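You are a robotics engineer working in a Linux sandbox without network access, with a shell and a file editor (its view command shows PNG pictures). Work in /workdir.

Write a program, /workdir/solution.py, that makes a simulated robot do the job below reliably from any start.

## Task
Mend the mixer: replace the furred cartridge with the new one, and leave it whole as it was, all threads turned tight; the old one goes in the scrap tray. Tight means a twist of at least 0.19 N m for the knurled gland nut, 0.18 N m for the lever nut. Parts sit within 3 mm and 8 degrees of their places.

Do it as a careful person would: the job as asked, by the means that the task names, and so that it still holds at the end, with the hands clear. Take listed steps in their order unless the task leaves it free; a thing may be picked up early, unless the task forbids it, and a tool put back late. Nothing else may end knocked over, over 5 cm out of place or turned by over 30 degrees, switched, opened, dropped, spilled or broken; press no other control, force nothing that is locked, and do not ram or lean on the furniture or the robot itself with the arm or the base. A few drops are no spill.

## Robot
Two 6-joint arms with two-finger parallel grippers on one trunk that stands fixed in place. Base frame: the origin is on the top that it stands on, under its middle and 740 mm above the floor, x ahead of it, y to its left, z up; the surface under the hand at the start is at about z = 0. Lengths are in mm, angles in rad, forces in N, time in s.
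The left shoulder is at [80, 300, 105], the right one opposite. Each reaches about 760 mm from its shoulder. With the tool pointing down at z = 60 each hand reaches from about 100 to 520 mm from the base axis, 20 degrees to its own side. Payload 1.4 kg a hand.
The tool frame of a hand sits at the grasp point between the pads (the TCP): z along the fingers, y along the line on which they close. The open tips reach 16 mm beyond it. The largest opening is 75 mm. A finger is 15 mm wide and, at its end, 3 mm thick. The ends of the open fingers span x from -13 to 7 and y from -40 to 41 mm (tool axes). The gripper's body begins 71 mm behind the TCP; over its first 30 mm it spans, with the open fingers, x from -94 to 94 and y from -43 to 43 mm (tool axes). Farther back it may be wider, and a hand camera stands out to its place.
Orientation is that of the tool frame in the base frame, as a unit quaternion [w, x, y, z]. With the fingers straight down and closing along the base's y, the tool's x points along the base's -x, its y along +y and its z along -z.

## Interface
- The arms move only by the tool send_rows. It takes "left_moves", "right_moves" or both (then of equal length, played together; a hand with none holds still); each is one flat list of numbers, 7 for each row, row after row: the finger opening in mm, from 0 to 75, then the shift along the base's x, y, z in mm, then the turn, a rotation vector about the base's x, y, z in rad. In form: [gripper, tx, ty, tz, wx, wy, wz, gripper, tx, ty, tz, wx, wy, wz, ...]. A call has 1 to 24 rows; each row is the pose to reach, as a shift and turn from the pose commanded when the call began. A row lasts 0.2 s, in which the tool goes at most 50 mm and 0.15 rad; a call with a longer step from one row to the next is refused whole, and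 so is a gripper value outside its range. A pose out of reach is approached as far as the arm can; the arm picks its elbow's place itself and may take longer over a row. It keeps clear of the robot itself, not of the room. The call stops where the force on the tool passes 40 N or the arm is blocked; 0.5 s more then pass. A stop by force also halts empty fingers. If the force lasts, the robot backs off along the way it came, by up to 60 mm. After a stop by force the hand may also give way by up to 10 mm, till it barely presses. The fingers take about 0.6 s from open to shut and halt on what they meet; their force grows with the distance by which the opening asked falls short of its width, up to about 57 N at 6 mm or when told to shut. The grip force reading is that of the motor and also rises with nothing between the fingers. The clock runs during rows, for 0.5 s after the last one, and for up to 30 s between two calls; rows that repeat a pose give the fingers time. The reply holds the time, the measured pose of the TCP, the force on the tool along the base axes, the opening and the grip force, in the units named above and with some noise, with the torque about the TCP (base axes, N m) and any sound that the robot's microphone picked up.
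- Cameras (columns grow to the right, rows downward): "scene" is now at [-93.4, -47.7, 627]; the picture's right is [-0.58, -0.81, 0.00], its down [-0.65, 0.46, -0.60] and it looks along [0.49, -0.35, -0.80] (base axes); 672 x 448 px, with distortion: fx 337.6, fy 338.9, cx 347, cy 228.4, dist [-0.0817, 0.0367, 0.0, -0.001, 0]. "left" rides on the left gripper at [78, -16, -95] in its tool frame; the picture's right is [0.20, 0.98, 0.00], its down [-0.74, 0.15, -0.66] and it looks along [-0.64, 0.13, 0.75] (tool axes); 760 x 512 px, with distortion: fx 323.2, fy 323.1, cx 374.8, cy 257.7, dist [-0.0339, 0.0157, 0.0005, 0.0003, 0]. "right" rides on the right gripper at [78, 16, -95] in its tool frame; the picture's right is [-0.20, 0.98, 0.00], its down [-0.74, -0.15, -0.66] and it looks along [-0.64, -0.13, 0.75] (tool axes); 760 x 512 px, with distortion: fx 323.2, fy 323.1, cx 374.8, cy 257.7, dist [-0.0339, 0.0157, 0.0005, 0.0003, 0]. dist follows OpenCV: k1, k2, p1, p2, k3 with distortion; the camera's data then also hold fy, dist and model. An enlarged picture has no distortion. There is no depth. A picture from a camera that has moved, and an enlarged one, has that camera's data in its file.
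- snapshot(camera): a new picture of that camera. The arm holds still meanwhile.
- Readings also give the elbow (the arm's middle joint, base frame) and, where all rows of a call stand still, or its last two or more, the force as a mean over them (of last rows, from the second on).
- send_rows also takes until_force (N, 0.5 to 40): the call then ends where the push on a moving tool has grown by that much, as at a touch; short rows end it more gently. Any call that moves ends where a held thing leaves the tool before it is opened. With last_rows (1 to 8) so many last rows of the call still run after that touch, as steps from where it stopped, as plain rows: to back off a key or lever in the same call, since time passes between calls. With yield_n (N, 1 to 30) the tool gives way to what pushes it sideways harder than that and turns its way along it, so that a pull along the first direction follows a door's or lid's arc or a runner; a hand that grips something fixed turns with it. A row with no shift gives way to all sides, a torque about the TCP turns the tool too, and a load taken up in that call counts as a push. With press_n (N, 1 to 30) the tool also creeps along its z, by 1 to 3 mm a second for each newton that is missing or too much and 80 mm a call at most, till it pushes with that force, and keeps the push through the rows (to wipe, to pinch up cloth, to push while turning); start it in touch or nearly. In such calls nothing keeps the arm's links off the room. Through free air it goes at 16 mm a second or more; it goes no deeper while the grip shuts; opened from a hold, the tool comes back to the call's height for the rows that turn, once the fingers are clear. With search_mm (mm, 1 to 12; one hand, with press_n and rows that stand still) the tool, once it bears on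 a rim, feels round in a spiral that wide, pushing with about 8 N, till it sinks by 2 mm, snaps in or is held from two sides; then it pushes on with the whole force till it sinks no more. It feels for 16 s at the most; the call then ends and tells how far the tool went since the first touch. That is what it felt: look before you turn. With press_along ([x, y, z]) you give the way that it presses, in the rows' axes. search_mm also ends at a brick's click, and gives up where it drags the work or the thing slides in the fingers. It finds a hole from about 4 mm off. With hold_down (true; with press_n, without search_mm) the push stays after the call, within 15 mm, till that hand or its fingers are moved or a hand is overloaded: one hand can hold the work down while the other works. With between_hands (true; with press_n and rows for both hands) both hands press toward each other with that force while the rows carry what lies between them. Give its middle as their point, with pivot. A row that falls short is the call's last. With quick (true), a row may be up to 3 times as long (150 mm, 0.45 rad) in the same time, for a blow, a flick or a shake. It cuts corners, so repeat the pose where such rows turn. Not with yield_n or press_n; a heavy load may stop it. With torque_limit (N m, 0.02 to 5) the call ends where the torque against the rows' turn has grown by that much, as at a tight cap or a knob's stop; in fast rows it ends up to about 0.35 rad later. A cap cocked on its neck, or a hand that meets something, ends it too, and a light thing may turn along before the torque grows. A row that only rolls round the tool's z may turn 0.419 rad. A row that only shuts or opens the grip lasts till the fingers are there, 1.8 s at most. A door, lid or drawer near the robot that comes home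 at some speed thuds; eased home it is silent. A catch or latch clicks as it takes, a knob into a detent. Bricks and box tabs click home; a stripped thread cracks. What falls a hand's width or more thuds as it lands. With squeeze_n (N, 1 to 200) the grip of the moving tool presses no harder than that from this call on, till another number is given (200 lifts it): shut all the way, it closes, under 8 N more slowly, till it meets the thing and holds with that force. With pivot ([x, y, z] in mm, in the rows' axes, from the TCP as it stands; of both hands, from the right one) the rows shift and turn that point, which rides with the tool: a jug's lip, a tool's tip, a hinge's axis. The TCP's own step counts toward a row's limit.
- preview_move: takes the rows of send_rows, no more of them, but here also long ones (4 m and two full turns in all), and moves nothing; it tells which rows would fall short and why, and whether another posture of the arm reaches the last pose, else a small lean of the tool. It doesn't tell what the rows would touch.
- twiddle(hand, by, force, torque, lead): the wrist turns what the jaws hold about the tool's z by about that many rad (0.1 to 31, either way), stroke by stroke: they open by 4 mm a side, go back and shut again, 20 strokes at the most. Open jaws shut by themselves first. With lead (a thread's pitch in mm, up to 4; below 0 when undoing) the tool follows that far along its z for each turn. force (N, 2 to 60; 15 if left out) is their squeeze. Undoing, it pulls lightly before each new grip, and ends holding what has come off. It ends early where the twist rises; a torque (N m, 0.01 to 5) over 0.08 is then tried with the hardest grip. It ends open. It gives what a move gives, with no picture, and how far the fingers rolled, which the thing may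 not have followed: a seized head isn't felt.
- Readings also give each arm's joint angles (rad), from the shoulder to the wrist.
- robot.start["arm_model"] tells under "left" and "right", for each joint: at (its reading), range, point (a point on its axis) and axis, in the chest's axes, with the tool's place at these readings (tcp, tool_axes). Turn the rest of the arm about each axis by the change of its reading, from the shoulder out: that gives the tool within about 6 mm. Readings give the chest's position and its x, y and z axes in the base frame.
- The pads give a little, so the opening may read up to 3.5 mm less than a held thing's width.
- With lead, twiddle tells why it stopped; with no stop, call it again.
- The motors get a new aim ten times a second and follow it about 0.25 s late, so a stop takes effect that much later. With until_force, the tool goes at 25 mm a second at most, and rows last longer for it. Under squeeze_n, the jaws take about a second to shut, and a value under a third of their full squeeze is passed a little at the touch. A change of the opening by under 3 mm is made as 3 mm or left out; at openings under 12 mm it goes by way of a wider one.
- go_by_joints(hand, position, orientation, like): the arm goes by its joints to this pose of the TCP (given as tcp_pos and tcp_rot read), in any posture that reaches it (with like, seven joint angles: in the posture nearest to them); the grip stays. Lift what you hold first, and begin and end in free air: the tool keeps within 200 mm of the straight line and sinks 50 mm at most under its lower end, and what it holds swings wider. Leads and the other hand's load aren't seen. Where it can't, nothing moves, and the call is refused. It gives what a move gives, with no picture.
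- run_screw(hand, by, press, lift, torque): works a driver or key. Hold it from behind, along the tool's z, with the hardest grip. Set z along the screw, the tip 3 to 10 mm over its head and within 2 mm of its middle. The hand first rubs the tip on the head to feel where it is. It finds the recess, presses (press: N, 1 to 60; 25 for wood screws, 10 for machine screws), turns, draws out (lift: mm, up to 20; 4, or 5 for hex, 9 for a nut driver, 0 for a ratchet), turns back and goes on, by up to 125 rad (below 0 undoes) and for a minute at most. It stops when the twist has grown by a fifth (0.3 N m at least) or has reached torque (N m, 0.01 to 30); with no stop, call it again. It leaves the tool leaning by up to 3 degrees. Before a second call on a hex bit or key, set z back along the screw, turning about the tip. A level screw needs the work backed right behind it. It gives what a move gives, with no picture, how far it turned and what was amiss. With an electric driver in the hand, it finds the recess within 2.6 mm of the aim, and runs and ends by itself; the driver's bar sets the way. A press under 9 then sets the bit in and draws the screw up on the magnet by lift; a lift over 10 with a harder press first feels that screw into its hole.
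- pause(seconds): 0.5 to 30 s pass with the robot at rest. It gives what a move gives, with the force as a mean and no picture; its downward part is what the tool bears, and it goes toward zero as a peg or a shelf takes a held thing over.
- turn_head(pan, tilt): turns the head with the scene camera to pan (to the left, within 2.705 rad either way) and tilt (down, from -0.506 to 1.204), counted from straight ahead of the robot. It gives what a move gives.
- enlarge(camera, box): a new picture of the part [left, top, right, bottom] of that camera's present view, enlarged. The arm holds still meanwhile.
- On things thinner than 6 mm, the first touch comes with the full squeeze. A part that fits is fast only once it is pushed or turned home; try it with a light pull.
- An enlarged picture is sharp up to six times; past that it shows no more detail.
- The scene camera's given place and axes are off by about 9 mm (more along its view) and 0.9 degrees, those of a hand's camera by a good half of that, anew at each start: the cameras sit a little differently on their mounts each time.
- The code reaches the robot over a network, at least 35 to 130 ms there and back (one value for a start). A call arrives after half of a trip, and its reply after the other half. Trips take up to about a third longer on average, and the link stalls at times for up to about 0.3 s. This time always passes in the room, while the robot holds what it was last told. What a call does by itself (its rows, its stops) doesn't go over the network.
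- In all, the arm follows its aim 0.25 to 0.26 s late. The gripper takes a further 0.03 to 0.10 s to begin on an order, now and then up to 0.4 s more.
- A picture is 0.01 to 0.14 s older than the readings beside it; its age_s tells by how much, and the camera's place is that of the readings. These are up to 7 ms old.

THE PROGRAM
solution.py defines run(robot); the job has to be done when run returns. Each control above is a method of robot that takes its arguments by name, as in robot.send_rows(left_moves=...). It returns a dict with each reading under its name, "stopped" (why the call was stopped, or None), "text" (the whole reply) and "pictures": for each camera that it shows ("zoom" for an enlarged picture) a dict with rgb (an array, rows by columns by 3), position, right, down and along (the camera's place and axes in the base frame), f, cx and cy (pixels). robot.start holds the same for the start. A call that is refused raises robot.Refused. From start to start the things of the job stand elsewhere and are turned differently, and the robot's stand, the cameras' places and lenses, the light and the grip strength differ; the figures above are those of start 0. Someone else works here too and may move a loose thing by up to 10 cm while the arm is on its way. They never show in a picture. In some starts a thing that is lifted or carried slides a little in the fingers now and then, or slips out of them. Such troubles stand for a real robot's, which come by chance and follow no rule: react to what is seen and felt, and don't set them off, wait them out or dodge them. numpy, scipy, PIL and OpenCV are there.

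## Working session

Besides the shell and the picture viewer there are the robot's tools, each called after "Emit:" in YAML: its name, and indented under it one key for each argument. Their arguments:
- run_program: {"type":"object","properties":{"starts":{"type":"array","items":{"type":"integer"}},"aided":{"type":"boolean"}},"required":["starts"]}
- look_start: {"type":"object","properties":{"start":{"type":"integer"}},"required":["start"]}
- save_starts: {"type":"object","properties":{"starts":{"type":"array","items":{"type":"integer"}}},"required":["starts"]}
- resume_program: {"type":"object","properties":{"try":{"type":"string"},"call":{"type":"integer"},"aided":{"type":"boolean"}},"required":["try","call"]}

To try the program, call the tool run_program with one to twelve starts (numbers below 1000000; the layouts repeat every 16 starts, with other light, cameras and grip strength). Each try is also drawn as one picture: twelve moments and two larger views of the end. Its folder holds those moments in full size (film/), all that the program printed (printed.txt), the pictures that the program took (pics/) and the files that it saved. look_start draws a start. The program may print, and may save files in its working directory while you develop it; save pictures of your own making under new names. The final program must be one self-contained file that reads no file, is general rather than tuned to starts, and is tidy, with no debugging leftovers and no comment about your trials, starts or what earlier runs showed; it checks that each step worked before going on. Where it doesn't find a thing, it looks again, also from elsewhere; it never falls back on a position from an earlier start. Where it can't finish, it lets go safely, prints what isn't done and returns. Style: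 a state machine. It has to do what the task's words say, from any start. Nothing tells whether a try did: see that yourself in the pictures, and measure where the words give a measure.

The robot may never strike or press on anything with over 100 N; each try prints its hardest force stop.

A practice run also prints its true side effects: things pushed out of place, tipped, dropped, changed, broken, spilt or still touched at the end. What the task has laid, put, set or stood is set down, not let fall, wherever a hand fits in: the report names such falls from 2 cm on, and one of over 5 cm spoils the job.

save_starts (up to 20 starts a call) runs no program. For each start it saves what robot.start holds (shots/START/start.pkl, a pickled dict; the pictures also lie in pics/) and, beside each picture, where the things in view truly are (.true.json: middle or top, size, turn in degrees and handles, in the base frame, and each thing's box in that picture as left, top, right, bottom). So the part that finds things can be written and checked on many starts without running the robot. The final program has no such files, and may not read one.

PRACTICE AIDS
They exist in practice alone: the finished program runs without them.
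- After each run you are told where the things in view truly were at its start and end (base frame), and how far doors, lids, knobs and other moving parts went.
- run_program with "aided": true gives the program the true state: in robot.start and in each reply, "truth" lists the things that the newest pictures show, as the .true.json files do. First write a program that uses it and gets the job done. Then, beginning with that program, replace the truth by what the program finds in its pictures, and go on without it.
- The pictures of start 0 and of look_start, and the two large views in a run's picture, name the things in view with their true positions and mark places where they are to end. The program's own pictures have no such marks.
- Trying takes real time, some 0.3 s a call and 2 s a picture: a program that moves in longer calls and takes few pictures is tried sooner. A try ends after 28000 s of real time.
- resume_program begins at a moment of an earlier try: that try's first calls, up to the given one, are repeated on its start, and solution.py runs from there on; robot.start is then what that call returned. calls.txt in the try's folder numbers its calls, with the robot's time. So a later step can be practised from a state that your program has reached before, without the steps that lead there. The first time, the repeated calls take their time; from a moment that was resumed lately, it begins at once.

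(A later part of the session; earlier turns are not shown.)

```bash
cd /workdir && cat src/a_geom.py src/b_vision.py
```

```text
import collections
import heapq
import itertools

import cv2
import numpy as np
from scipy.ndimage import gaussian_filter1d

# ---------------------------------------------------------------- geometry

UP = np.array([0.0, 0.0, 1.0])
DOWN = np.diag([-1.0, 1.0, -1.0])


def vec(*values):
    return np.array(values, float)


def unit(v):
    return v / np.maximum(np.linalg.norm(v, axis=-1, keepdims=True), 1e-12)


def apart(a, b):
    """The level distance between points."""
    return np.linalg.norm((a - b)[..., :2], axis=-1)


def wrap(angle, period=2 * np.pi):
    return (angle + period / 2) % period - period / 2


def turn(v):
    """Rotation matrix of a rotation vector."""
    return cv2.Rodrigues(np.array(v, float))[0]


def turn_z(angle):
    return turn([0, 0, angle])


def turn_of(R):
    """Rotation vector of a rotation matrix."""
    s = vec(R[2, 1] - R[1, 2], R[0, 2] - R[2, 0], R[1, 0] - R[0, 1]) / 2
    c = (np.trace(R) - 1) / 2
    if c < -0.99:
        return cv2.Rodrigues(np.ascontiguousarray(R))[0].ravel()
    n = np.linalg.norm(s)
    return s * (np.arctan2(n, c) / n) if n > 1e-12 else s


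def from_quaternion(q):
    q = unit(np.array(q, float))
    return turn(2 * np.arctan2(np.linalg.norm(q[1:]), q[0]) * unit(q[1:]))


def to_quaternion(R):
    v = turn_of(R)
    half = np.linalg.norm(v) / 2
    return [float(np.cos(half))] + (np.sin(half) * unit(v)).tolist()


class Pose:
    """A place and an orientation; a @ b chains poses, pose(points) maps points."""

    def __init__(self, p=(0, 0, 0), R=None):
        self.p = np.array(p, float)
        self.R = np.eye(3) if R is None else R

    def __matmul__(self, other):
        return Pose(self(other.p), self.R @ other.R)

    def __call__(self, points):
        return np.asarray(points, float) @ self.R.T + self.p

    def inverse(self):
        return Pose(-self.R.T @ self.p, self.R.T)

    def moved(self, x):
        """Shifted by x[:3], and turned about its own origin by x[3:] if given."""
        return Pose(self.p + x[:3], turn(x[3:]) @ self.R if len(x) > 3 else self.R)

    def raised(self, dz):
        return self.moved(UP * dz)

    def swung(self, v, about):
        """Turned by a rotation vector about a point."""
        return Pose(about + turn(v) @ (self.p - about), turn(v) @ self.R)

    def minus(self, other):
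        return np.r_[self.p - other.p, turn_of(self.R @ other.R.T)]

    @property
    def yaw(self):
        return np.arctan2(self.R[1, 0], self.R[0, 0])


def jacobian(function, x, step=1e-4):
    y = function(x)
    return y, np.stack([(function(x + step * e) - y) / step for e in np.eye(len(x))], -1)


# ---------------------------------------------------------------- kinematics

SIDE = {'left': 1.0, 'right': -1.0}
LINKS = vec(264, 60, 245, 74)
UPPER_ARM, FOREARM, FOREARM_BEND, WRIST_LINK = LINKS[0], np.hypot(*LINKS[1:3]), np.arctan2(*LINKS[1:3]), LINKS[3]
WRIST_TO_TCP = vec(44.0, 0.0, 166.3)
PINCH = vec(0, 0, 13)
JOINT_MIN = vec(-2.583, -1.536, 0.035, -1.536, 0.035, -2.059)
JOINT_MAX = vec(3.019, 2.059, 3.054, 1.536, 3.106, 2.059)


def arm_base(hand):
    return vec(60, 300 * SIDE[hand], 0)


def hand_at(point, yaw, pitch):
    """The tool's pose with the pinch between its fingertips at this point, facing yaw; a pitch below 0 leans it back."""
    R = turn_z(yaw) @ turn([0, pitch, 0]) @ DOWN
    return Pose(point - R @ PINCH, R)


def heading(tool):
    """The yaw that the tool faces."""
    return np.arctan2(-tool.R[0, 1], tool.R[1, 1])


def pitch_of(tool):
    return -np.arcsin(tool.R[:, 2] @ turn_z(heading(tool))[:, 0])


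def chain(hand, q):
    """The places of the shoulder, the elbow, the forearm's heel and the two wrist hinges, and the tool's pose."""
    s = SIDE[hand]
    slopes = vec(q[1], q[1] + q[2] - np.pi / 2, q[1] + q[2], q[1] + q[2] + q[3])
    links = LINKS[:, None] * np.stack([np.sin(slopes), np.zeros(4), np.cos(slopes)], 1)
    plane = turn_z(-s * q[0])
    hinges = arm_base(hand) + np.cumsum(np.vstack([vec(20, 0, 105), links]), axis=0) @ plane.T
    R = plane @ turn([0, slopes[3], 0]) @ turn([-s * (q[4] - np.pi / 2), 0, 0]) @ turn_z(-s * q[5])
    return hinges, Pose(hinges[4] + R @ WRIST_TO_TCP, R)


def forward(hand, q):
    """The tool's pose at these six joint angles."""
    return chain(hand, q)[1]


def inverse(hand, pose):
    """The joint angles (elbow up) for this pose of the tool; None if it is too far."""
    s = SIDE[hand]
    wrist = pose(-WRIST_TO_TCP) - arm_base(hand)
    azimuth = np.arctan2(wrist[1], wrist[0])
    R = turn_z(-azimuth) @ pose.R
    slope = np.arctan2(R[0, 2], R[2, 2]) % (2 * np.pi)
    out = np.hypot(wrist[0], wrist[1]) - 20 - WRIST_LINK * np.sin(slope)
    up = wrist[2] - 105 - WRIST_LINK * np.cos(slope)
    c = (out ** 2 + up ** 2 - UPPER_ARM ** 2 - FOREARM ** 2) / (2 * UPPER_ARM * FOREARM)
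    if abs(c) > 1:
        return None
    bend = np.arccos(c)
    shoulder = np.arctan2(out, up) - np.arctan2(FOREARM * np.sin(bend), UPPER_ARM + FOREARM * c)
    elbow = bend + FOREARM_BEND
    return vec(-s * azimuth, shoulder, elbow, slope - shoulder - elbow,
               np.arccos(np.clip(-s * R[1, 2], -1, 1)), -s * np.arctan2(R[1, 0], R[1, 1]))


def joint_room(q):
    """How far the nearest joint is from its end; the stretched elbow counts as an end."""
    if q is None:
        return -1.0
    return min((q - JOINT_MIN).min(), (JOINT_MAX - q).min(), (q[2] - FOREARM_BEND - 0.35) / 2)


FINGER_BALLS = np.array([[0, 2, 11, 6], [-8, 3, 0, 9], [-3, 5, -16, 11], [-24, 4, -16, 12], [-4, 12, -42, 14],
                         [-34, 12, -42, 16], [-20, 8, -72, 26], [-55, 8, -72, 26]], float)
HAND_BALLS = np.array([[-44, 24, -100, 42], [-44, -24, -100, 42], [0, 0, -95, 30], [-44, 0, -160, 45],
                       [35, 8, -108, 26], [78, 16, -100, 30]], float)
ARM_BALLS = np.array([[0, 50], [0.2, 42], [0.4, 40], [0.6, 40], [0.8, 45], [1, 55], [2, 52], [2.2, 50], [2.4, 42], [2.6, 40], [2.8, 42],
                      [3, 46], [3.5, 50], [4, 50]])
HAND_BODY = np.array([[-94, 0, -71], [94, 0, -71]], float)
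SHOULDER_BALLS = 2 * len(FINGER_BALLS) + len(HAND_BALLS) + np.arange(2)


def balls(hand, q, opening):
    """Balls (x, y, z, radius) that fill the arm: the fingers' first, then the hand's, then the links'."""
    hinges, tool = chain(hand, q)
    finger = FINGER_BALLS + [0, opening / 2, 0, 0]
    near = np.vstack([finger, finger * [1, -1, 1, 1], HAND_BALLS * [1, -SIDE[hand], 1, 1]])
    links = np.stack([np.interp(ARM_BALLS[:, 0], range(5), column) for column in hinges.T], 1)
    return np.c_[np.vstack([tool(near[:, :3]), links]), np.r_[near[:, 3], ARM_BALLS[:, 1]]]


# ---------------------------------------------------------------- pictures

class View:
    """A picture with its lens and the pose of its camera (axes: right, down, along)."""

    def __init__(self, picture, pose=None):
        if pose is None:
            u, _, v = np.linalg.svd(np.array([picture[k] for k in ('right', 'down', 'along')], float).T)
            pose = Pose(picture['position'], u @ v)
        self.pose = pose
        self.focal = vec(picture['f'], picture.get('fy', picture['f']))
        self.centre = vec(picture['cx'], picture['cy'])
        self.lens = np.array(picture.get('dist', np.zeros(5)), float)
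        self.image = picture['rgb'].astype(np.float32)
        self.size = vec(*self.image.shape[1::-1])
        self.blind = np.zeros(self.image.shape[:2], np.uint8)

    def local_pixels(self, points):
        z = np.maximum(points[..., 2], 1.0)
        x, y = points[..., 0] / z, points[..., 1] / z
        r2 = np.minimum(x * x + y * y, 4.0)
        k1, k2, p1, p2, k3 = self.lens
        gain = 1 + r2 * (k1 + r2 * (k2 + r2 * k3))
        bent = [x * gain + 2 * p1 * x * y + p2 * (r2 + 2 * x * x), y * gain + p1 * (r2 + 2 * y * y) + 2 * p2 * x * y]
        return np.stack(bent, -1) * self.focal + self.centre

    def pixels(self, points, pose=None):
        pose = pose or self.pose
        return self.local_pixels((np.asarray(points, float) - pose.p) @ pose.R)

    def rays(self, pixels):
        pixels = np.asarray(pixels, float)
        flat = (pixels - self.centre) / self.focal
        one = np.ones(flat.shape[:-1] + (1,))
        for _ in range(6):
            flat = flat - (self.local_pixels(100 * np.concatenate([flat, one], -1)) - pixels) / self.focal
        return unit(np.concatenate([flat, one], -1) @ self.pose.R.T)

    def on_level(self, pixels, z):
        rays = self.rays(pixels)
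        return self.pose.p + rays * (z - self.pose.p[2]) / np.minimum(rays[..., 2:], -1e-3)

    def shows(self, pixels, margin=4):
        """Which pixels lie in the picture and are not covered."""
        inside = np.clip(pixels, margin, self.size - 1 - margin)
        return (inside == pixels).all(-1) & (self.blind[inside[..., 1].astype(int), inside[..., 0].astype(int)] == 0)

    def cover(self, points, margin):
        """Marks the outline of these points, widened by so many mm, as showing nothing of use."""
        if ((points - self.pose.p) @ self.pose.R[:, 2]).max() < 0:
            return
        hull = cv2.convexHull(np.clip(self.pixels(points), -8000, 8000).astype(np.int32))
        cv2.fillConvexPoly(self.blind, hull, 1)
        cv2.polylines(self.blind, [hull], True, 1, int(2 * margin * self.pixels_per_mm(points.mean(0))) + 1)

    def colours(self, pixels, image=None):
        uv = np.asarray(pixels, np.float32)
        grid = uv.reshape(-1, uv.shape[-2], 2)
        found = cv2.remap(self.image if image is None else image, grid[..., 0], grid[..., 1], cv2.INTER_LINEAR,
                          borderMode=cv2.BORDER_REPLICATE)
        return found.reshape(uv.shape[:-1] + (3,))

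    def pixels_per_mm(self, point):
        return self.focal[0] / max((point - self.pose.p) @ self.pose.R[:, 2], 20.0)

    def balance(self, gain):
        """Scale the colours so that the green mat has its usual tone; gain serves where too little mat shows."""
        pixels = np.stack(np.meshgrid(*(np.arange(4, n, 8) for n in self.size)), -1)
        near = np.linalg.norm((self.on_level(pixels, 0) - self.pose.p)[..., :2], axis=-1) < 450
        some = self.colours(pixels)[near]
        mat = some[(some[:, 1] > 1.1 * some[:, 0]) & (some[:, 1] > 1.02 * some[:, 2]) & (some[:, 1] > 60)]
        if len(mat) > 0.08 * near.size:
            gain = np.float32([126, 157, 134]) / np.median(mat[mat[:, 1] >= np.median(mat[:, 1])], 0)
        self.image = self.image * gain
        return gain


def is_mat(c):
    return (c[..., 1] > 1.06 * c[..., 0]) & (c[..., 1] > 0.98 * c[..., 2]) & (c[..., 1] > 30)


def is_wood(c):
    r, g, b = c[..., 0], c[..., 1], c[..., 2]
    return (r > 0.99 * g) & (r < 1.55 * g) & (b < 0.86 * g) & (r > 40)


def is_grey(c):
    return (c[..., 2] > 0.78 * c[..., 1]) & (c[..., 0] < 1.2 * c[..., 1])


def is_red(c):
    r, g, b = c[..., 0], c[..., 1], c[..., 2]
    return (r > 1.7 * g) & (r > 1.7 * b) & (r > 50) & (b > 0.6 * g)


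def is_blue(c):
    return (c[..., 2] > 1.25 * c[..., 1]) & (c[..., 2] > 1.5 * c[..., 0]) & (c[..., 2] > 45)


def is_bluish(c):
    return c[..., 2] > 1.15 * c[..., 0]


def is_orange(c):
    r, g, b = c[..., 0], c[..., 1], c[..., 2]
    return (r > 1.4 * g) & (r < 2.6 * g) & (b < 0.55 * g) & (r > 70)


def is_brass(c):
    return (c[..., 2] < 0.6 * c[..., 1]) & (c[..., 0] > 0.85 * c[..., 1]) & (c[..., 0] < 1.8 * c[..., 1])


def is_white(c):
    return (c.min(-1) > 110) & (np.ptp(c, axis=-1) < 0.18 * c.max(-1)) & (c[..., 0] > 0.94 * c[..., 1])


def is_dark(c):
    return (c.max(-1) < 100) & (np.ptp(c, axis=-1) < 26)


def other_than(test):
    return lambda c: ~test(c)


class Edge:
    """A kind of edge: a score that falls across it by `least` or more, and a test of the colours on its two sides.

    A score with three channels may change either way.
    """

    def __init__(self, score, least, sides):
        self.score, self.least, self.sides = score, least, sides

    def find(self, view, pixels, normals, reach):
        """The offset of the best such edge along each normal, and whether there is one."""
        half = int(2 * (reach + 3))
        t = np.arange(-half, half + 1) * 0.5
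        colours = view.colours(pixels[:, None] + normals[:, None] * t[None, :, None])
        fall = -6 * gaussian_filter1d(self.score(colours), 2, axis=1, order=1, mode='nearest')
        fall = np.linalg.norm(fall, axis=2) if fall.ndim == 3 else fall
        smooth = gaussian_filter1d(colours, 1.5, axis=1, mode='nearest')
        peak = (fall >= np.roll(fall, 1, 1)) & (fall > np.roll(fall, -1, 1)) & (fall > self.least)
        peak &= self.sides(np.roll(smooth, 5, 1), np.roll(smooth, -5, 1)) & (np.abs(t) <= reach)
        merit = np.where(peak, np.minimum(fall, 4 * self.least) * (1 - 0.6 * np.abs(t) / reach), 0)
        k, row = np.clip(merit.argmax(1), 1, len(t) - 2), np.arange(len(pixels))
        a, b, c = fall[row, k - 1], fall[row, k], fall[row, k + 1]
        offset = t[k] + 0.25 * (a - c) / np.minimum(a - 2 * b + c, -1e-6)
        return offset, (merit[row, k] > 0) & view.shows(pixels + normals * offset[:, None])


WOOD_EDGE = Edge(lambda c: c[..., 0] - 0.8 * c[..., 1], 10, lambda a, b: is_wood(a) & is_mat(b))
SCREW_EDGE = Edge(lambda c: c[..., 2] - 0.6 * c[..., 0], 10, lambda a, b: is_grey(a) & (b[..., 2] < 0.86 * b[..., 1]))
RED_EDGE = Edge(lambda c: c[..., 0] - 1.3 * c[..., 1], 20, lambda a, b: is_red(a) & ~is_red(b) & ~is_dark(b))
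BLUE_EDGE = Edge(lambda c: c[..., 2] - 0.7 * c[..., 0], 20, lambda a, b: is_blue(a) & ~is_blue(b) & ~is_dark(b))
ANY_EDGE = Edge(lambda c: c, 14, lambda a, b: True)
DARK_EDGE = Edge(lambda c: -c.max(-1), 25, lambda a, b: is_dark(a) & (b.max(-1) > a.max(-1) + 30))


def circle(radius, z, count=48, at=(0, 0)):
    a = np.arange(count) * 2 * np.pi / count
    return np.stack([at[0] + radius * np.cos(a), at[1] + radius * np.sin(a), np.full(count, float(z))], 1)


def drum(radius, z0, z1, count=48, at=(0, 0)):
    return np.vstack([circle(radius, z0, count, at), circle(radius, z1, count, at)])


def block(xs, ys, zs):
    return np.array([[x, y, z] for x in xs for y in ys for z in zs], float)


def edge_normals(project, points, along):
    d = project(points + 0.05 * unit(along)) - project(points - 0.05 * unit(along))
    return unit(np.stack([d[:, 1], -d[:, 0]], 1))


class Solid:
    """A convex solid whose outline shows as a kind of edge; gap is the spacing of the probes in mm."""

    def __init__(self, corners, edge, gap=1.5):
        self.corners, self.edge, self.gap = corners, edge, gap

    def probes(self, project):
        hull = cv2.convexHull(project(self.corners).astype(np.float32), returnPoints=False).ravel()
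        start, step = self.corners[hull], self.corners[np.roll(hull, -1)] - self.corners[hull]
        length = np.maximum(np.linalg.norm(step, axis=1), 1e-6)
        ends = np.cumsum(length)
        s = np.arange(self.gap / 2, ends[-1], self.gap)
        k = np.searchsorted(ends, s)
        points = start[k] + step[k] * (1 - (ends[k] - s) / length[k])[:, None]
        return points, edge_normals(project, points, step[k])


class Lines:
    """Points on fixed edges, with the directions in which these run."""

    def __init__(self, points, along, edge):
        self.points, self.along, self.edge = points, along, edge

    def probes(self, project):
        return self.points, edge_normals(project, self.points, self.along)


class Fit:
    """Moves the parameters x of project(x, points) until the shapes lie on their edges in the view.

    spread is the covariance of x beforehand; reaches are the search widths in mm, coarse to fine.
    Afterwards `weight` is the information that the picture gave, and `share` the part of each outline found.
    """

    def __init__(self, view, project, shapes, spread, reaches, scale, start=None):
        prior = np.linalg.inv(spread)
        self.x = np.zeros(len(prior)) if start is None else start
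        for reach in reaches:
            reach = max(reach * scale, 2.0)
            points, normals, seen, owner, counts = self.measure(view, project, shapes, reach)
            noise = max(reach / 5, 0.15 * scale, 0.4)
            for _ in range(5):
                miss, slope = jacobian(lambda x: ((project(x, points) - seen) * normals).sum(1), self.x)
                weights = 1 / (1 + (miss / noise) ** 2) ** 2 / (3 * noise) ** 2
                self.weight = slope.T @ (slope * weights[:, None])
                self.x = self.x - np.linalg.solve(self.weight + prior, slope.T @ (weights * miss) + prior @ self.x)
        good = np.abs(miss) < 2.2 * noise
        self.count = np.bincount(owner[good], minlength=len(shapes))
        self.share, self.shown = self.count / np.maximum(counts, 1), counts
        self.spread = np.linalg.inv(self.weight + prior)
        self.seen, self.miss = seen, miss / scale

    def measure(self, view, project, shapes, reach):
        found, counts = [], []
        for i, shape in enumerate(shapes):
            points, normals = shape.probes(lambda p: project(self.x, p))
            pixels = project(self.x, points)
            offset, ok = shape.edge.find(view, pixels, normals, reach)
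            found.append((points[ok], normals[ok], (pixels + normals * offset[:, None])[ok], np.full(ok.sum(), i)))
            counts.append(view.shows(pixels).sum())
        return [np.concatenate(column) for column in zip(*found)] + [np.array(counts)]


# ---------------------------------------------------------------- the fingers and the mixer's board

def nominal_mount(hand):
    """The pose of a hand's camera in its tool frame, as built."""
    s = -SIDE[hand]
    along = unit(vec(-0.6431, -0.1332 * s, 0.7541))
    right = unit(np.cross(along, UP))
    return Pose([77.8, 16.1 * s, -95.1], np.array([right, np.cross(along, right), along]).T)


FINGER_CORNERS = np.array([[5.1, 0.04, 15.4], [5.75, 2.71, 16.2], [5.9, 7.58, -11.7], [6.1, 23.55, -50.4],
                           [-5.2, 0.07, 15.6], [-37.1, 1.44, -19.55], [-17.9, 0.1, 1.6]])
FINGER_LINES = [(1, 2, 0.15, 0.9, 14, 1), (2, 3, 0.1, 0.75, 20, 1), (0, 1, 0.3, 0.7, 3, 1),
                (0, 4, 0.3, 0.8, 6, -1), (4, 6, 0.15, 0.9, 10, -1), (6, 5, 0.1, 1.0, 10, -1)]


def finger_outline(opening):
    shapes = []
    for side in (1, -1):
        corners = FINGER_CORNERS * [1, side, 1] + [0, side * opening / 2, 0]
        for i, j, first, last, count, sense in FINGER_LINES:
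            t = np.linspace(first, last, count)[:, None]
            along = np.tile((corners[j] - corners[i]) * side * sense, (count, 1))
            shapes.append(Lines(corners[i] * (1 - t) + corners[j] * t, along, DARK_EDGE))
    return shapes


def finger_corners(opening):
    corners = np.vstack([FINGER_CORNERS, block((6, -45), (0, 23), (-50,))]) + [0, opening / 2, 0]
    return corners, corners * [1, -1, 1]


BOARD_CORNERS = block((-60.2, 60.2), (-95.2, 95.2), (0, 10))
BOARD_SHAPES = [Solid(BOARD_CORNERS, WOOD_EDGE, 3.0)]
BOARD_SHAPES += [Solid(circle(3.7, 11.5, 24, (x, y)), SCREW_EDGE, 1.0) for x in (-50, 50) for y in (-85, 85)]
BOARD_SHAPES += [Solid(drum(10.2, 62.3 * s, 78.2 * s, 32)[:, [0, 2, 1]] + 21 * UP, edge, 2.5)
                 for s, edge in ((1, RED_EDGE), (-1, BLUE_EDGE))]
COARSE, FINE = (20, 14, 10, 7, 5, 4), (4, 2.5, 1.5, 1)
```

```bash
cd /workdir && cat src/d_arm.py src/e_room.py
```

```text
# ---------------------------------------------------------------- the arms

class Trouble(Exception):
    """A step did not work."""


class Link:
    """The robot, with its refusals turned into Trouble."""

    def __init__(self, robot):
        self.robot, self.start = robot, robot.start

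    def call(self, name, **arguments):
        try:
            return getattr(self.robot, name)(**arguments)
        except self.robot.Refused as refusal:
            raise Trouble(f'{name} was refused: {refusal}')


class Eye:
    """One camera: takes pictures, whole or enlarged, and balances their colours."""

    def __init__(self, link, name):
        self.link, self.name = link, name
        self.first = View(link.start['pictures'][name])
        self.gain = self.first.balance(np.ones(3, np.float32))

    def take(self, pose=None, points=None, margin=12.0, most=4.0):
        """A picture from the camera at this pose, enlarged up to `most` times around the points if given."""
        picture, whole = None, self.first.size
        if points is not None:
            pixels = np.clip(self.first.pixels(points, pose), 0, whole)
            size = whole * max(((np.ptp(pixels, axis=0) + 2 * margin) / whole).max(), 1 / most)
            if size[0] < 0.8 * whole[0]:
                corner = np.clip((pixels.min(0) + pixels.max(0) - size) / 2, 0, whole - size)
                box = np.r_[corner, corner + size].round().tolist()
                picture = self.link.call('enlarge', camera=self.name, box=box)['pictures']['zoom']
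        view = View(picture or self.link.call('snapshot', camera=self.name)['pictures'][self.name])
        self.gain = view.balance(self.gain)
        return view


class Arm:
    """One arm. It learns from its camera where the hand truly is, and leads its joints through their friction.

    `error` holds the six joints' offsets, the shift of the arm's foot, the camera's shift and turn on its
    mount, and the six joints' present play; `spread` is its covariance. `aim` is what the motors were last told.
    """

    PLAY = vec(3.0, 1.5, 1.5, 2.5, 2.5, 2.5) * 1e-3
    FRICTION = vec(7, 6.7, 15.3, 6.5, 9.4, 8) * 1e-3
    PULSE_NOISE = vec(1.2, 1.8, 1.8, 1.2, 1.2, 2.0) * 1e-3
    STIFFNESS = vec(80, 80, 80, 5, 5, 5)
    LAG_ROWS = vec(0, 0, 0, 1.1, 1.1, 1.0)

    def __init__(self, link, hand):
        self.link, self.hand = link, hand
        self.eye = Eye(link, hand)
        self.read(link.start)
        self.told_mount = forward(hand, self.q).inverse() @ self.eye.first.pose
        self.error = np.zeros(21)
        self.spread = np.diag(np.r_[[0.03] * 6, 12, 12, 1.5, [7] * 3, [0.011] * 3, self.PLAY] ** 2)
        self.breakaway = np.array([vec(4, 5, 5, 8, 7, 4), vec(4, 3, 4, 8, 7, 4)]) * 1e-3
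        self.aim, self.seen_at, self.sense = self.q, self.q, np.zeros(6)
        self.opening, self.burden, self.adrift = 75.0, 0.0, False

    # Where the hand is.

    def read(self, reply):
        got = {name: np.array(reply[f'{self.hand}_{name}'], float)
               for name in ('joint angles', 'tcp_pos', 'tcp_rot', 'force', 'wrist_torque', 'gripper_width')}
        self.q = got['joint angles'][[0, 1, 3, 4, 5, 6]]
        self.refine(Pose(got['tcp_pos'], from_quaternion(got['tcp_rot'])), 0.5, 0.01)
        self.force, self.torque, self.width = got['force'], got['wrist_torque'], float(got['gripper_width'])

    def refine(self, tool, share, most):
        solved = inverse(self.hand, tool)
        if solved is not None and np.abs(solved - self.q).max() < most:
            self.q = self.q + share * (solved - self.q)

    def pose(self, q=None, error=None):
        """Where the tool truly is."""
        e = self.error if error is None else error
        return forward(self.hand, (self.q if q is None else q) + e[:6] + e[15:]).moved(e[6:9])

    def pinch(self):
        return self.pose()(PINCH)

    def mount(self, error=None):
        return nominal_mount(self.hand).moved((self.error if error is None else error)[9:15])

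    def camera(self, error=None):
        return self.pose(None, error) @ self.mount(error)

    def balls(self, q=None, opening=None):
        found = balls(self.hand, (self.q if q is None else q) + self.error[:6], self.width if opening is None else opening)
        return found + np.r_[self.error[6:9], 0]

    def solve(self, pose):
        q = inverse(self.hand, pose.moved(-self.error[6:9]))
        return None if q is None else q - self.error[:6] - self.error[15:]

    def reach(self, pose):
        q = self.solve(pose)
        if joint_room(q) < 0.01:
            raise Trouble('a pose is out of reach')
        return q

    def azimuth(self, point):
        way = point - arm_base(self.hand)
        return np.arctan2(way[1], way[0])

    # What its camera teaches.

    def look(self, points=None, **how):
        """A picture with the camera's true pose, and with the fingers blanked out."""
        view = self.eye.take(self.camera(), points, **how)
        self.refine(view.pose @ self.told_mount.inverse(), 1.0, 0.1)
        view.pose = self.camera()
        for corners in finger_corners(self.width):
            view.cover(self.pose()(corners), 0.8)
        return view

    def learn(self, measure, target, weight, floor, most=90.0):
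        """Kalman update from a measured pose, if that is credible; measure(error) predicts it, and weight is its information."""
        noise = np.linalg.inv(weight + np.diag([1e-4] * 3 + [1.0] * 3)) + np.diag(np.repeat(floor, 3) ** 2)
        error = self.error
        for _ in range(3):
            miss, slope = jacobian(lambda e: measure(e).minus(target), error)
            surprise, trust = miss - slope @ (error - self.error), np.linalg.inv(slope @ self.spread @ slope.T + noise)
            gain = self.spread @ slope.T @ trust
            error = self.error - gain @ surprise
        print('chi %.1f' % (surprise @ trust @ surprise), end=' ')
        if surprise @ trust @ surprise > most:
            return False
        keep = np.eye(21) - gain @ slope
        self.error, self.spread = error, keep @ self.spread @ keep.T + gain @ noise @ gain.T
        return True

    def see_fingers(self):
        """Finds how the camera sits on its mount from the outline of the open fingers."""
        view, mount = self.eye.take(), self.mount()
        fit = Fit(view, lambda x, p: view.pixels(p, mount.moved(x)), finger_outline(self.width), np.diag([15] * 3 + [0.025] * 3) ** 2,
                  (16, 12, 8, 4, 2, 1, 0.6), 2.6)
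        return fit.share.mean() > 0.75 and self.learn(self.mount, mount.moved(fit.x), 4 * fit.weight, (0.15, 0.001))

    def loosen_play(self):
        """A joint that has moved may have taken up its play anew."""
        fresh = np.clip(np.abs(self.q - self.seen_at) / 0.01, 0.3, 1)
        keep = np.r_[np.ones(15), np.sqrt(1 - fresh ** 2)]
        self.error = self.error * keep
        self.spread = self.spread * np.outer(keep, keep) + np.diag(np.r_[np.zeros(15), fresh * self.PLAY] ** 2)
        self.seen_at = self.q

    def see_board(self, view, board):
        """Corrects the hand's place, and the view's, from the board in it."""
        self.loosen_play()
        camera = self.camera()
        slope = jacobian(lambda e: self.camera(e).minus(camera), self.error)[1]
        spread = slope @ self.spread @ slope.T + np.diag([0.3] * 3 + [0.001] * 3) ** 2

        def fitted(shapes, reaches, start=None):
            return Fit(view, lambda x, p: view.pixels(board(p), camera.moved(x)), shapes, 4 * spread, reaches,
                       view.pixels_per_mm(board.p), start)

        fits = [fitted(BOARD_SHAPES, FINE)]
        if fits[0].share[0] < 0.8:
            for shift in square_of_shifts(50 if spread[0, 0] > 100 else 0, 25):
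                rough = fitted(BOARD_SHAPES[:1] + BOARD_SHAPES[5:], COARSE, np.r_[shift, 0, 0, 0])
                fits.append(fitted(BOARD_SHAPES, FINE, rough.x))
        fit = max(fits, key=lambda tried: tried.count.sum())
        print('board', len(fits), fit.count.sum(), '%.2f' % fit.share[0], end=' ')
        if fit.count.sum() < 40 or fit.share[0] < 0.5:
            return False
        alone = np.linalg.solve(fit.weight + 1e-3 * np.linalg.inv(spread), np.linalg.solve(fit.spread, fit.x))
        learnt = self.learn(self.camera, camera.moved(alone), fit.weight, (0.05, 0.0003))
        view.pose = self.camera()
        return learnt

    def see_point(self, view, seems, point):
        """Corrects the hand's place, and the view's, from a known point that seems to lie elsewhere."""
        relative, ray = view.pose.inverse() @ Pose(seems), unit(seems - view.pose.p)
        weight = np.kron(np.diag([1, 0]), np.eye(3) - 0.97 * np.outer(ray, ray)) / 0.3 ** 2
        self.learn(lambda e: self.camera(e) @ relative, Pose(point), weight, (0.2, 0.0003), 12.0)
        view.pose = self.camera()

    # How it moves.

    def slope(self, q):
        """How the pinch shifts and turns with each joint."""
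        here = self.pose(q) @ Pose(PINCH)
        return jacobian(lambda x: (self.pose(x) @ Pose(PINCH)).minus(here), q, 1e-6)[1]

    def flex(self, q, push=0.0, twist=0.0):
        """How far the aim must lie beyond q to bear the burden, to push upward (N) and to twist about the vertical (N m)."""
        if not (push or twist or self.burden):
            return np.zeros(6)
        slope = self.slope(q)
        return (slope[2] * (push + self.burden) / 1000 + slope[5] * twist) / self.STIFFNESS

    def friction(self, q):
        """How far each joint trails its aim; the shoulder's friction grows with its load."""
        return self.FRICTION + vec(0, abs(0.0153 * np.sin(q[1]) + 0.0084), 0, 0, 0, 0)

    def send(self, aims, quick=False, **options):
        """Sends joint aims as rows, with more between them where a step would be too long."""
        rows, last = [], self.aim
        for aim in np.clip(aims, JOINT_MIN + 0.006, JOINT_MAX - 0.006):
            gap = forward(self.hand, aim).minus(forward(self.hand, last))
            count = int(max(np.linalg.norm(gap[:3]) / 46, np.linalg.norm(gap[3:]) / 0.14) / (3 if quick else 1)) + 1
            rows += [last + (aim - last) * (i + 1) / count for i in range(count)]
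            last = aim
        for i in range(0, len(rows), 24):
            start, some = forward(self.hand, self.aim), rows[i:i + 24]
            moves = np.concatenate([np.r_[self.opening, forward(self.hand, q).minus(start)] for q in some]).tolist()
            reply = self.link.call('send_rows', **{f'{self.hand}_moves': moves}, **options, **({'quick': True} if quick else {}))
            self.read(reply)
            self.aim = some[-1]
            if reply['stopped'] or 'out of reach' in reply['text']:
                self.aim, self.sense, self.adrift = self.q, np.zeros(6), True
                raise Trouble(reply['stopped'] or 'the arm fell short of a pose')

    def resume_aim(self):
        """Makes the commanded pose known again, in free air, after a stop has left it adrift."""
        q, pose = self.q, forward(self.hand, self.q)
        self.aim, self.sense = q, np.zeros(6)
        self.read(self.link.call('go_by_joints', hand=self.hand, position=pose.p.tolist(), orientation=to_quaternion(pose.R),
                                 like=np.insert(q, 2, 0).tolist()))
        self.adrift = False

    def follow(self, path, stride=30.0, swing=0.1, push=0.0, twist=0.0):
        """Leads the joints along a path in eased stretches, each aimed ahead by its friction and its lag.

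        A row goes at most `stride` mm and `swing` rad."""
        path = np.array([self.q, *path])
        poses = [forward(self.hand, q) for q in path]
        gaps = np.array([b.minus(a) for a, b in zip(poses, poses[1:])])
        costs = np.max([np.linalg.norm(gaps[:, :3], axis=1) / stride, np.linalg.norm(gaps[:, 3:], axis=1) / swing,
                        np.abs(np.diff(path, axis=0)).max(1) / swing], axis=0)
        marks = np.r_[0, np.cumsum(costs + 1e-9)]
        stretches = int(marks[-1] / 19) + 1
        count = int(marks[-1] / stretches + 2.5)
        ease = np.minimum(np.minimum(np.arange(count) + 1, count - np.arange(count)), 3)
        for stretch in range(stretches):
            along = (stretch + np.r_[0, np.cumsum(ease) / ease.sum(), 1]) * marks[-1] / stretches
            qs, aims = np.stack([np.interp(along, marks, column) for column in path.T], 1), []
            for before, q, after in zip(qs, qs[1:], [*qs[2:], qs[-1]]):
                self.sense = np.where(np.abs(q - before) > 2e-4, np.sign(q - before), self.sense)
                aims.append(q + self.flex(q, push, twist) + self.sense * self.friction(q) + self.LAG_ROWS * (after - before) / 2)
            self.send(aims, quick=swing > 0.12)

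    def check_arrival(self, goal):
        miss = self.pose().minus(goal)
        if np.linalg.norm(miss[:3]) > 14 or np.linalg.norm(miss[3:]) > 0.12:
            raise Trouble('something holds the hand back')

    def slide(self, goal, stride=12.0, start=None, **how):
        """Moves the tool along a straight line."""
        start = start or self.pose()
        way = goal.minus(start)
        count = int(max(np.linalg.norm(way[:3]) / 10, np.linalg.norm(way[3:]) / 0.1)) + 1
        self.follow([self.reach(start.moved(way * (i + 1) / count)) for i in range(count)], stride, **how)

    def rise(self, height, stride=12.0, **how):
        self.slide(self.pose().raised(height), stride, **how)

    def settle(self, goal, within=0.5, rounds=6):
        """Nudges the tool to within so many mm of a pose. Each pulse is a little off, so few joints are pulsed."""
        slope, scale = self.slope(self.reach(goal)), vec(1, 1, 0.4, 40, 40, 25)
        slope, joints = slope * scale[:, None], np.arange(6)
        scatter = (np.linalg.norm(slope, axis=0) * self.PULSE_NOISE) ** 2
        for _ in range(rounds):
            miss = (goal @ Pose(PINCH)).minus(self.pose() @ Pose(PINCH)) * scale
            if np.linalg.norm(miss) < within:
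                return
            tries = []
            for used in itertools.product((0, 1), repeat=6):
                step = np.linalg.pinv(slope * used) @ miss * used
                tries.append((np.sum((miss - slope @ step) ** 2) + scatter @ used, step))
            step = min(tries, key=lambda pair: pair[0])[1]
            if not step.any():
                return
            target, sense, side = self.q + step, np.sign(step), (step > 0).astype(int)
            rest = target + self.flex(target)
            self.send([rest + sense * (self.friction(target) + self.breakaway[side, joints])] * 2 + [rest])
            self.sense = np.zeros(6)
            self.breakaway[side, joints] += np.clip(0.4 * (target - self.q) * sense, -0.003, 0.003)
            self.breakaway = np.clip(self.breakaway, -0.003, 0.016)

    def bear(self, push=0.0, twist=0.0, rows=2):
        """Stays where it is and pushes upward and twists so hard; with neither it comes to rest without strain."""
        self.sense = np.zeros(6)
        self.send([self.q + self.flex(self.q, push, twist)] * rows)

    def grip(self, opening, squeeze=None):
        self.opening = float(min(opening, 75))
        self.send([self.aim], **({'squeeze_n': squeeze} if squeeze else {}))
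        return self.width


# ---------------------------------------------------------------- keeping clear

class Balls:
    def __init__(self, rows):
        self.rows, self.corners = rows, rows[:, :3]

    def distance(self, p):
        return (np.linalg.norm(p[..., None, :] - self.corners, axis=-1) - self.rows[:, 3]).min(-1)


def fixture(name, *solids, at=(0, 0, 0)):
    thing = Thing(name, solids)
    thing.pose = Pose(at)
    return thing


class Room:
    """What stands on the table, and ways for an arm between it."""

    MARGIN = 18.0

    def __init__(self):
        self.table = fixture('table', Box((-2000, 2000), (-2000, 2000), (-100, -8)))
        self.post = fixture('post', Drum(50, 0, 700))
        self.things = [self.table, self.post]
        self.things += [fixture('foot', Drum(60, 0, 130), Box((-50, 50), (-115, 115), (0, 45)), at=arm_base(hand)) for hand in SIDE]

    def standing(self, but=()):
        return [thing for thing in self.things if thing.pose and thing not in but]

    def gaps(self, arm, qs, opening, load=None, but=()):
        """The room between each thing and each ball of the arm and its load, at each of these joint angles."""
        rows = np.array([arm.balls(q, opening) for q in qs])
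        if load:
            part, grip = load
            skin = np.vstack([solid.skin for solid in part.solids])
            rows = np.concatenate([rows, [np.c_[(arm.pose(q) @ grip)(skin), np.full(len(skin), 2)] for q in qs]], axis=1)
        rows = np.delete(rows, SHOULDER_BALLS, axis=1)
        return np.array([thing.distance(rows[..., :3]) - rows[..., 3] for thing in self.standing(but)])

    def clearance(self, arm, tools, opening, but=(), room=0.05, load=None):
        """The least gap at these poses of the tool; far below 0 if one is out of reach or lays the hand on the table."""
        qs = [arm.solve(tool) for tool in tools]
        if min(joint_room(q) for q in qs) < room or min(tool(HAND_BODY)[:, 2].min() for tool in tools) < 6:
            return -1000.0
        return self.gaps(arm, qs, opening, load, [self.table, *but]).min()

    @staticmethod
    def lifts(arm, q):
        """Poses above this one, leaning back as far as the arm needs to get there."""
        tool = arm.pose(q)
        across = turn_z(arm.azimuth(tool.p))[:, 1]
        for rise in (30, 70, 120, 180):
            leaning = (arm.solve(tool.swung(-lean * across, tool(PINCH)).raised(rise)) for lean in np.arange(0, 0.7, 0.1))
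            yield from [lifted for lifted in leaning if joint_room(lifted) > 0.03][:1]

    def route(self, arm, goal, opening, load=None):
        """Joint angles that lead to these in straight stretches and keep the arm's distance from things."""
        ends = self.gaps(arm, [arm.q, goal], opening, load).min(1, keepdims=True)
        nodes = [*self.lifts(arm, arm.q), *self.lifts(arm, goal)]
        for share in np.linspace(-0.25, 1.25, 7):
            yaw = -SIDE[arm.hand] * (arm.q + share * (goal - arm.q))[0]
            for out, height, pitch in ((235, 190, -0.25), (330, 200, -0.3), (250, 260, -0.5)):
                nodes.append(arm.solve(hand_at(arm_base(arm.hand) + turn_z(yaw) @ vec(out, 0, height), yaw, pitch)))
        nodes, chance = [q for q in nodes if joint_room(q) > 0.03], np.random.default_rng(0)
        for slack, more in (1.5, 0), (3.0, 60), (6.0, 60), (12.0, 60):
            least = np.minimum(ends, self.MARGIN) - slack
            nodes += [nodes[i] + chance.normal(0, (0.2, 0.12, 0.12, 0.12, 0.12, 0.4)) for i in chance.integers(len(nodes), size=more)]
            free = [q for q in nodes if joint_room(q) > 0.03 and (self.gaps(arm, [q], opening, load) >= least).all()]
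            way = shortest_way([arm.q, goal, *free], lambda q: np.r_[forward(arm.hand, q).p, 80 * q],
                               lambda qs: (self.gaps(arm, qs, opening, load) >= least).all())
            if way:
                return way
        raise Trouble('there is no free way for the arm')


def shortest_way(nodes, place, is_free):
    """The nodes after the first on the shortest free way to the second; None if there is no way."""
    places = np.array([place(node) for node in nodes])
    lengths = np.linalg.norm(places[:, None] - places, axis=2)
    reached, queue = set(), [(0.0, 0.0, [0])]
    while queue:
        _, cost, way = heapq.heappop(queue)
        *before, last = way
        if last in reached:
            continue
        if before and not is_free(np.linspace(nodes[before[-1]], nodes[last], int(lengths[before[-1], last] / 14) + 3)):
            continue
        if last == 1:
            return [nodes[i] for i in way[1:]]
        reached.add(last)
        for i in set(range(len(nodes))) - reached:
            total = cost + lengths[last, i] + 20
            heapq.heappush(queue, (total + lengths[i, 1], total, way + [i]))
    return None
```

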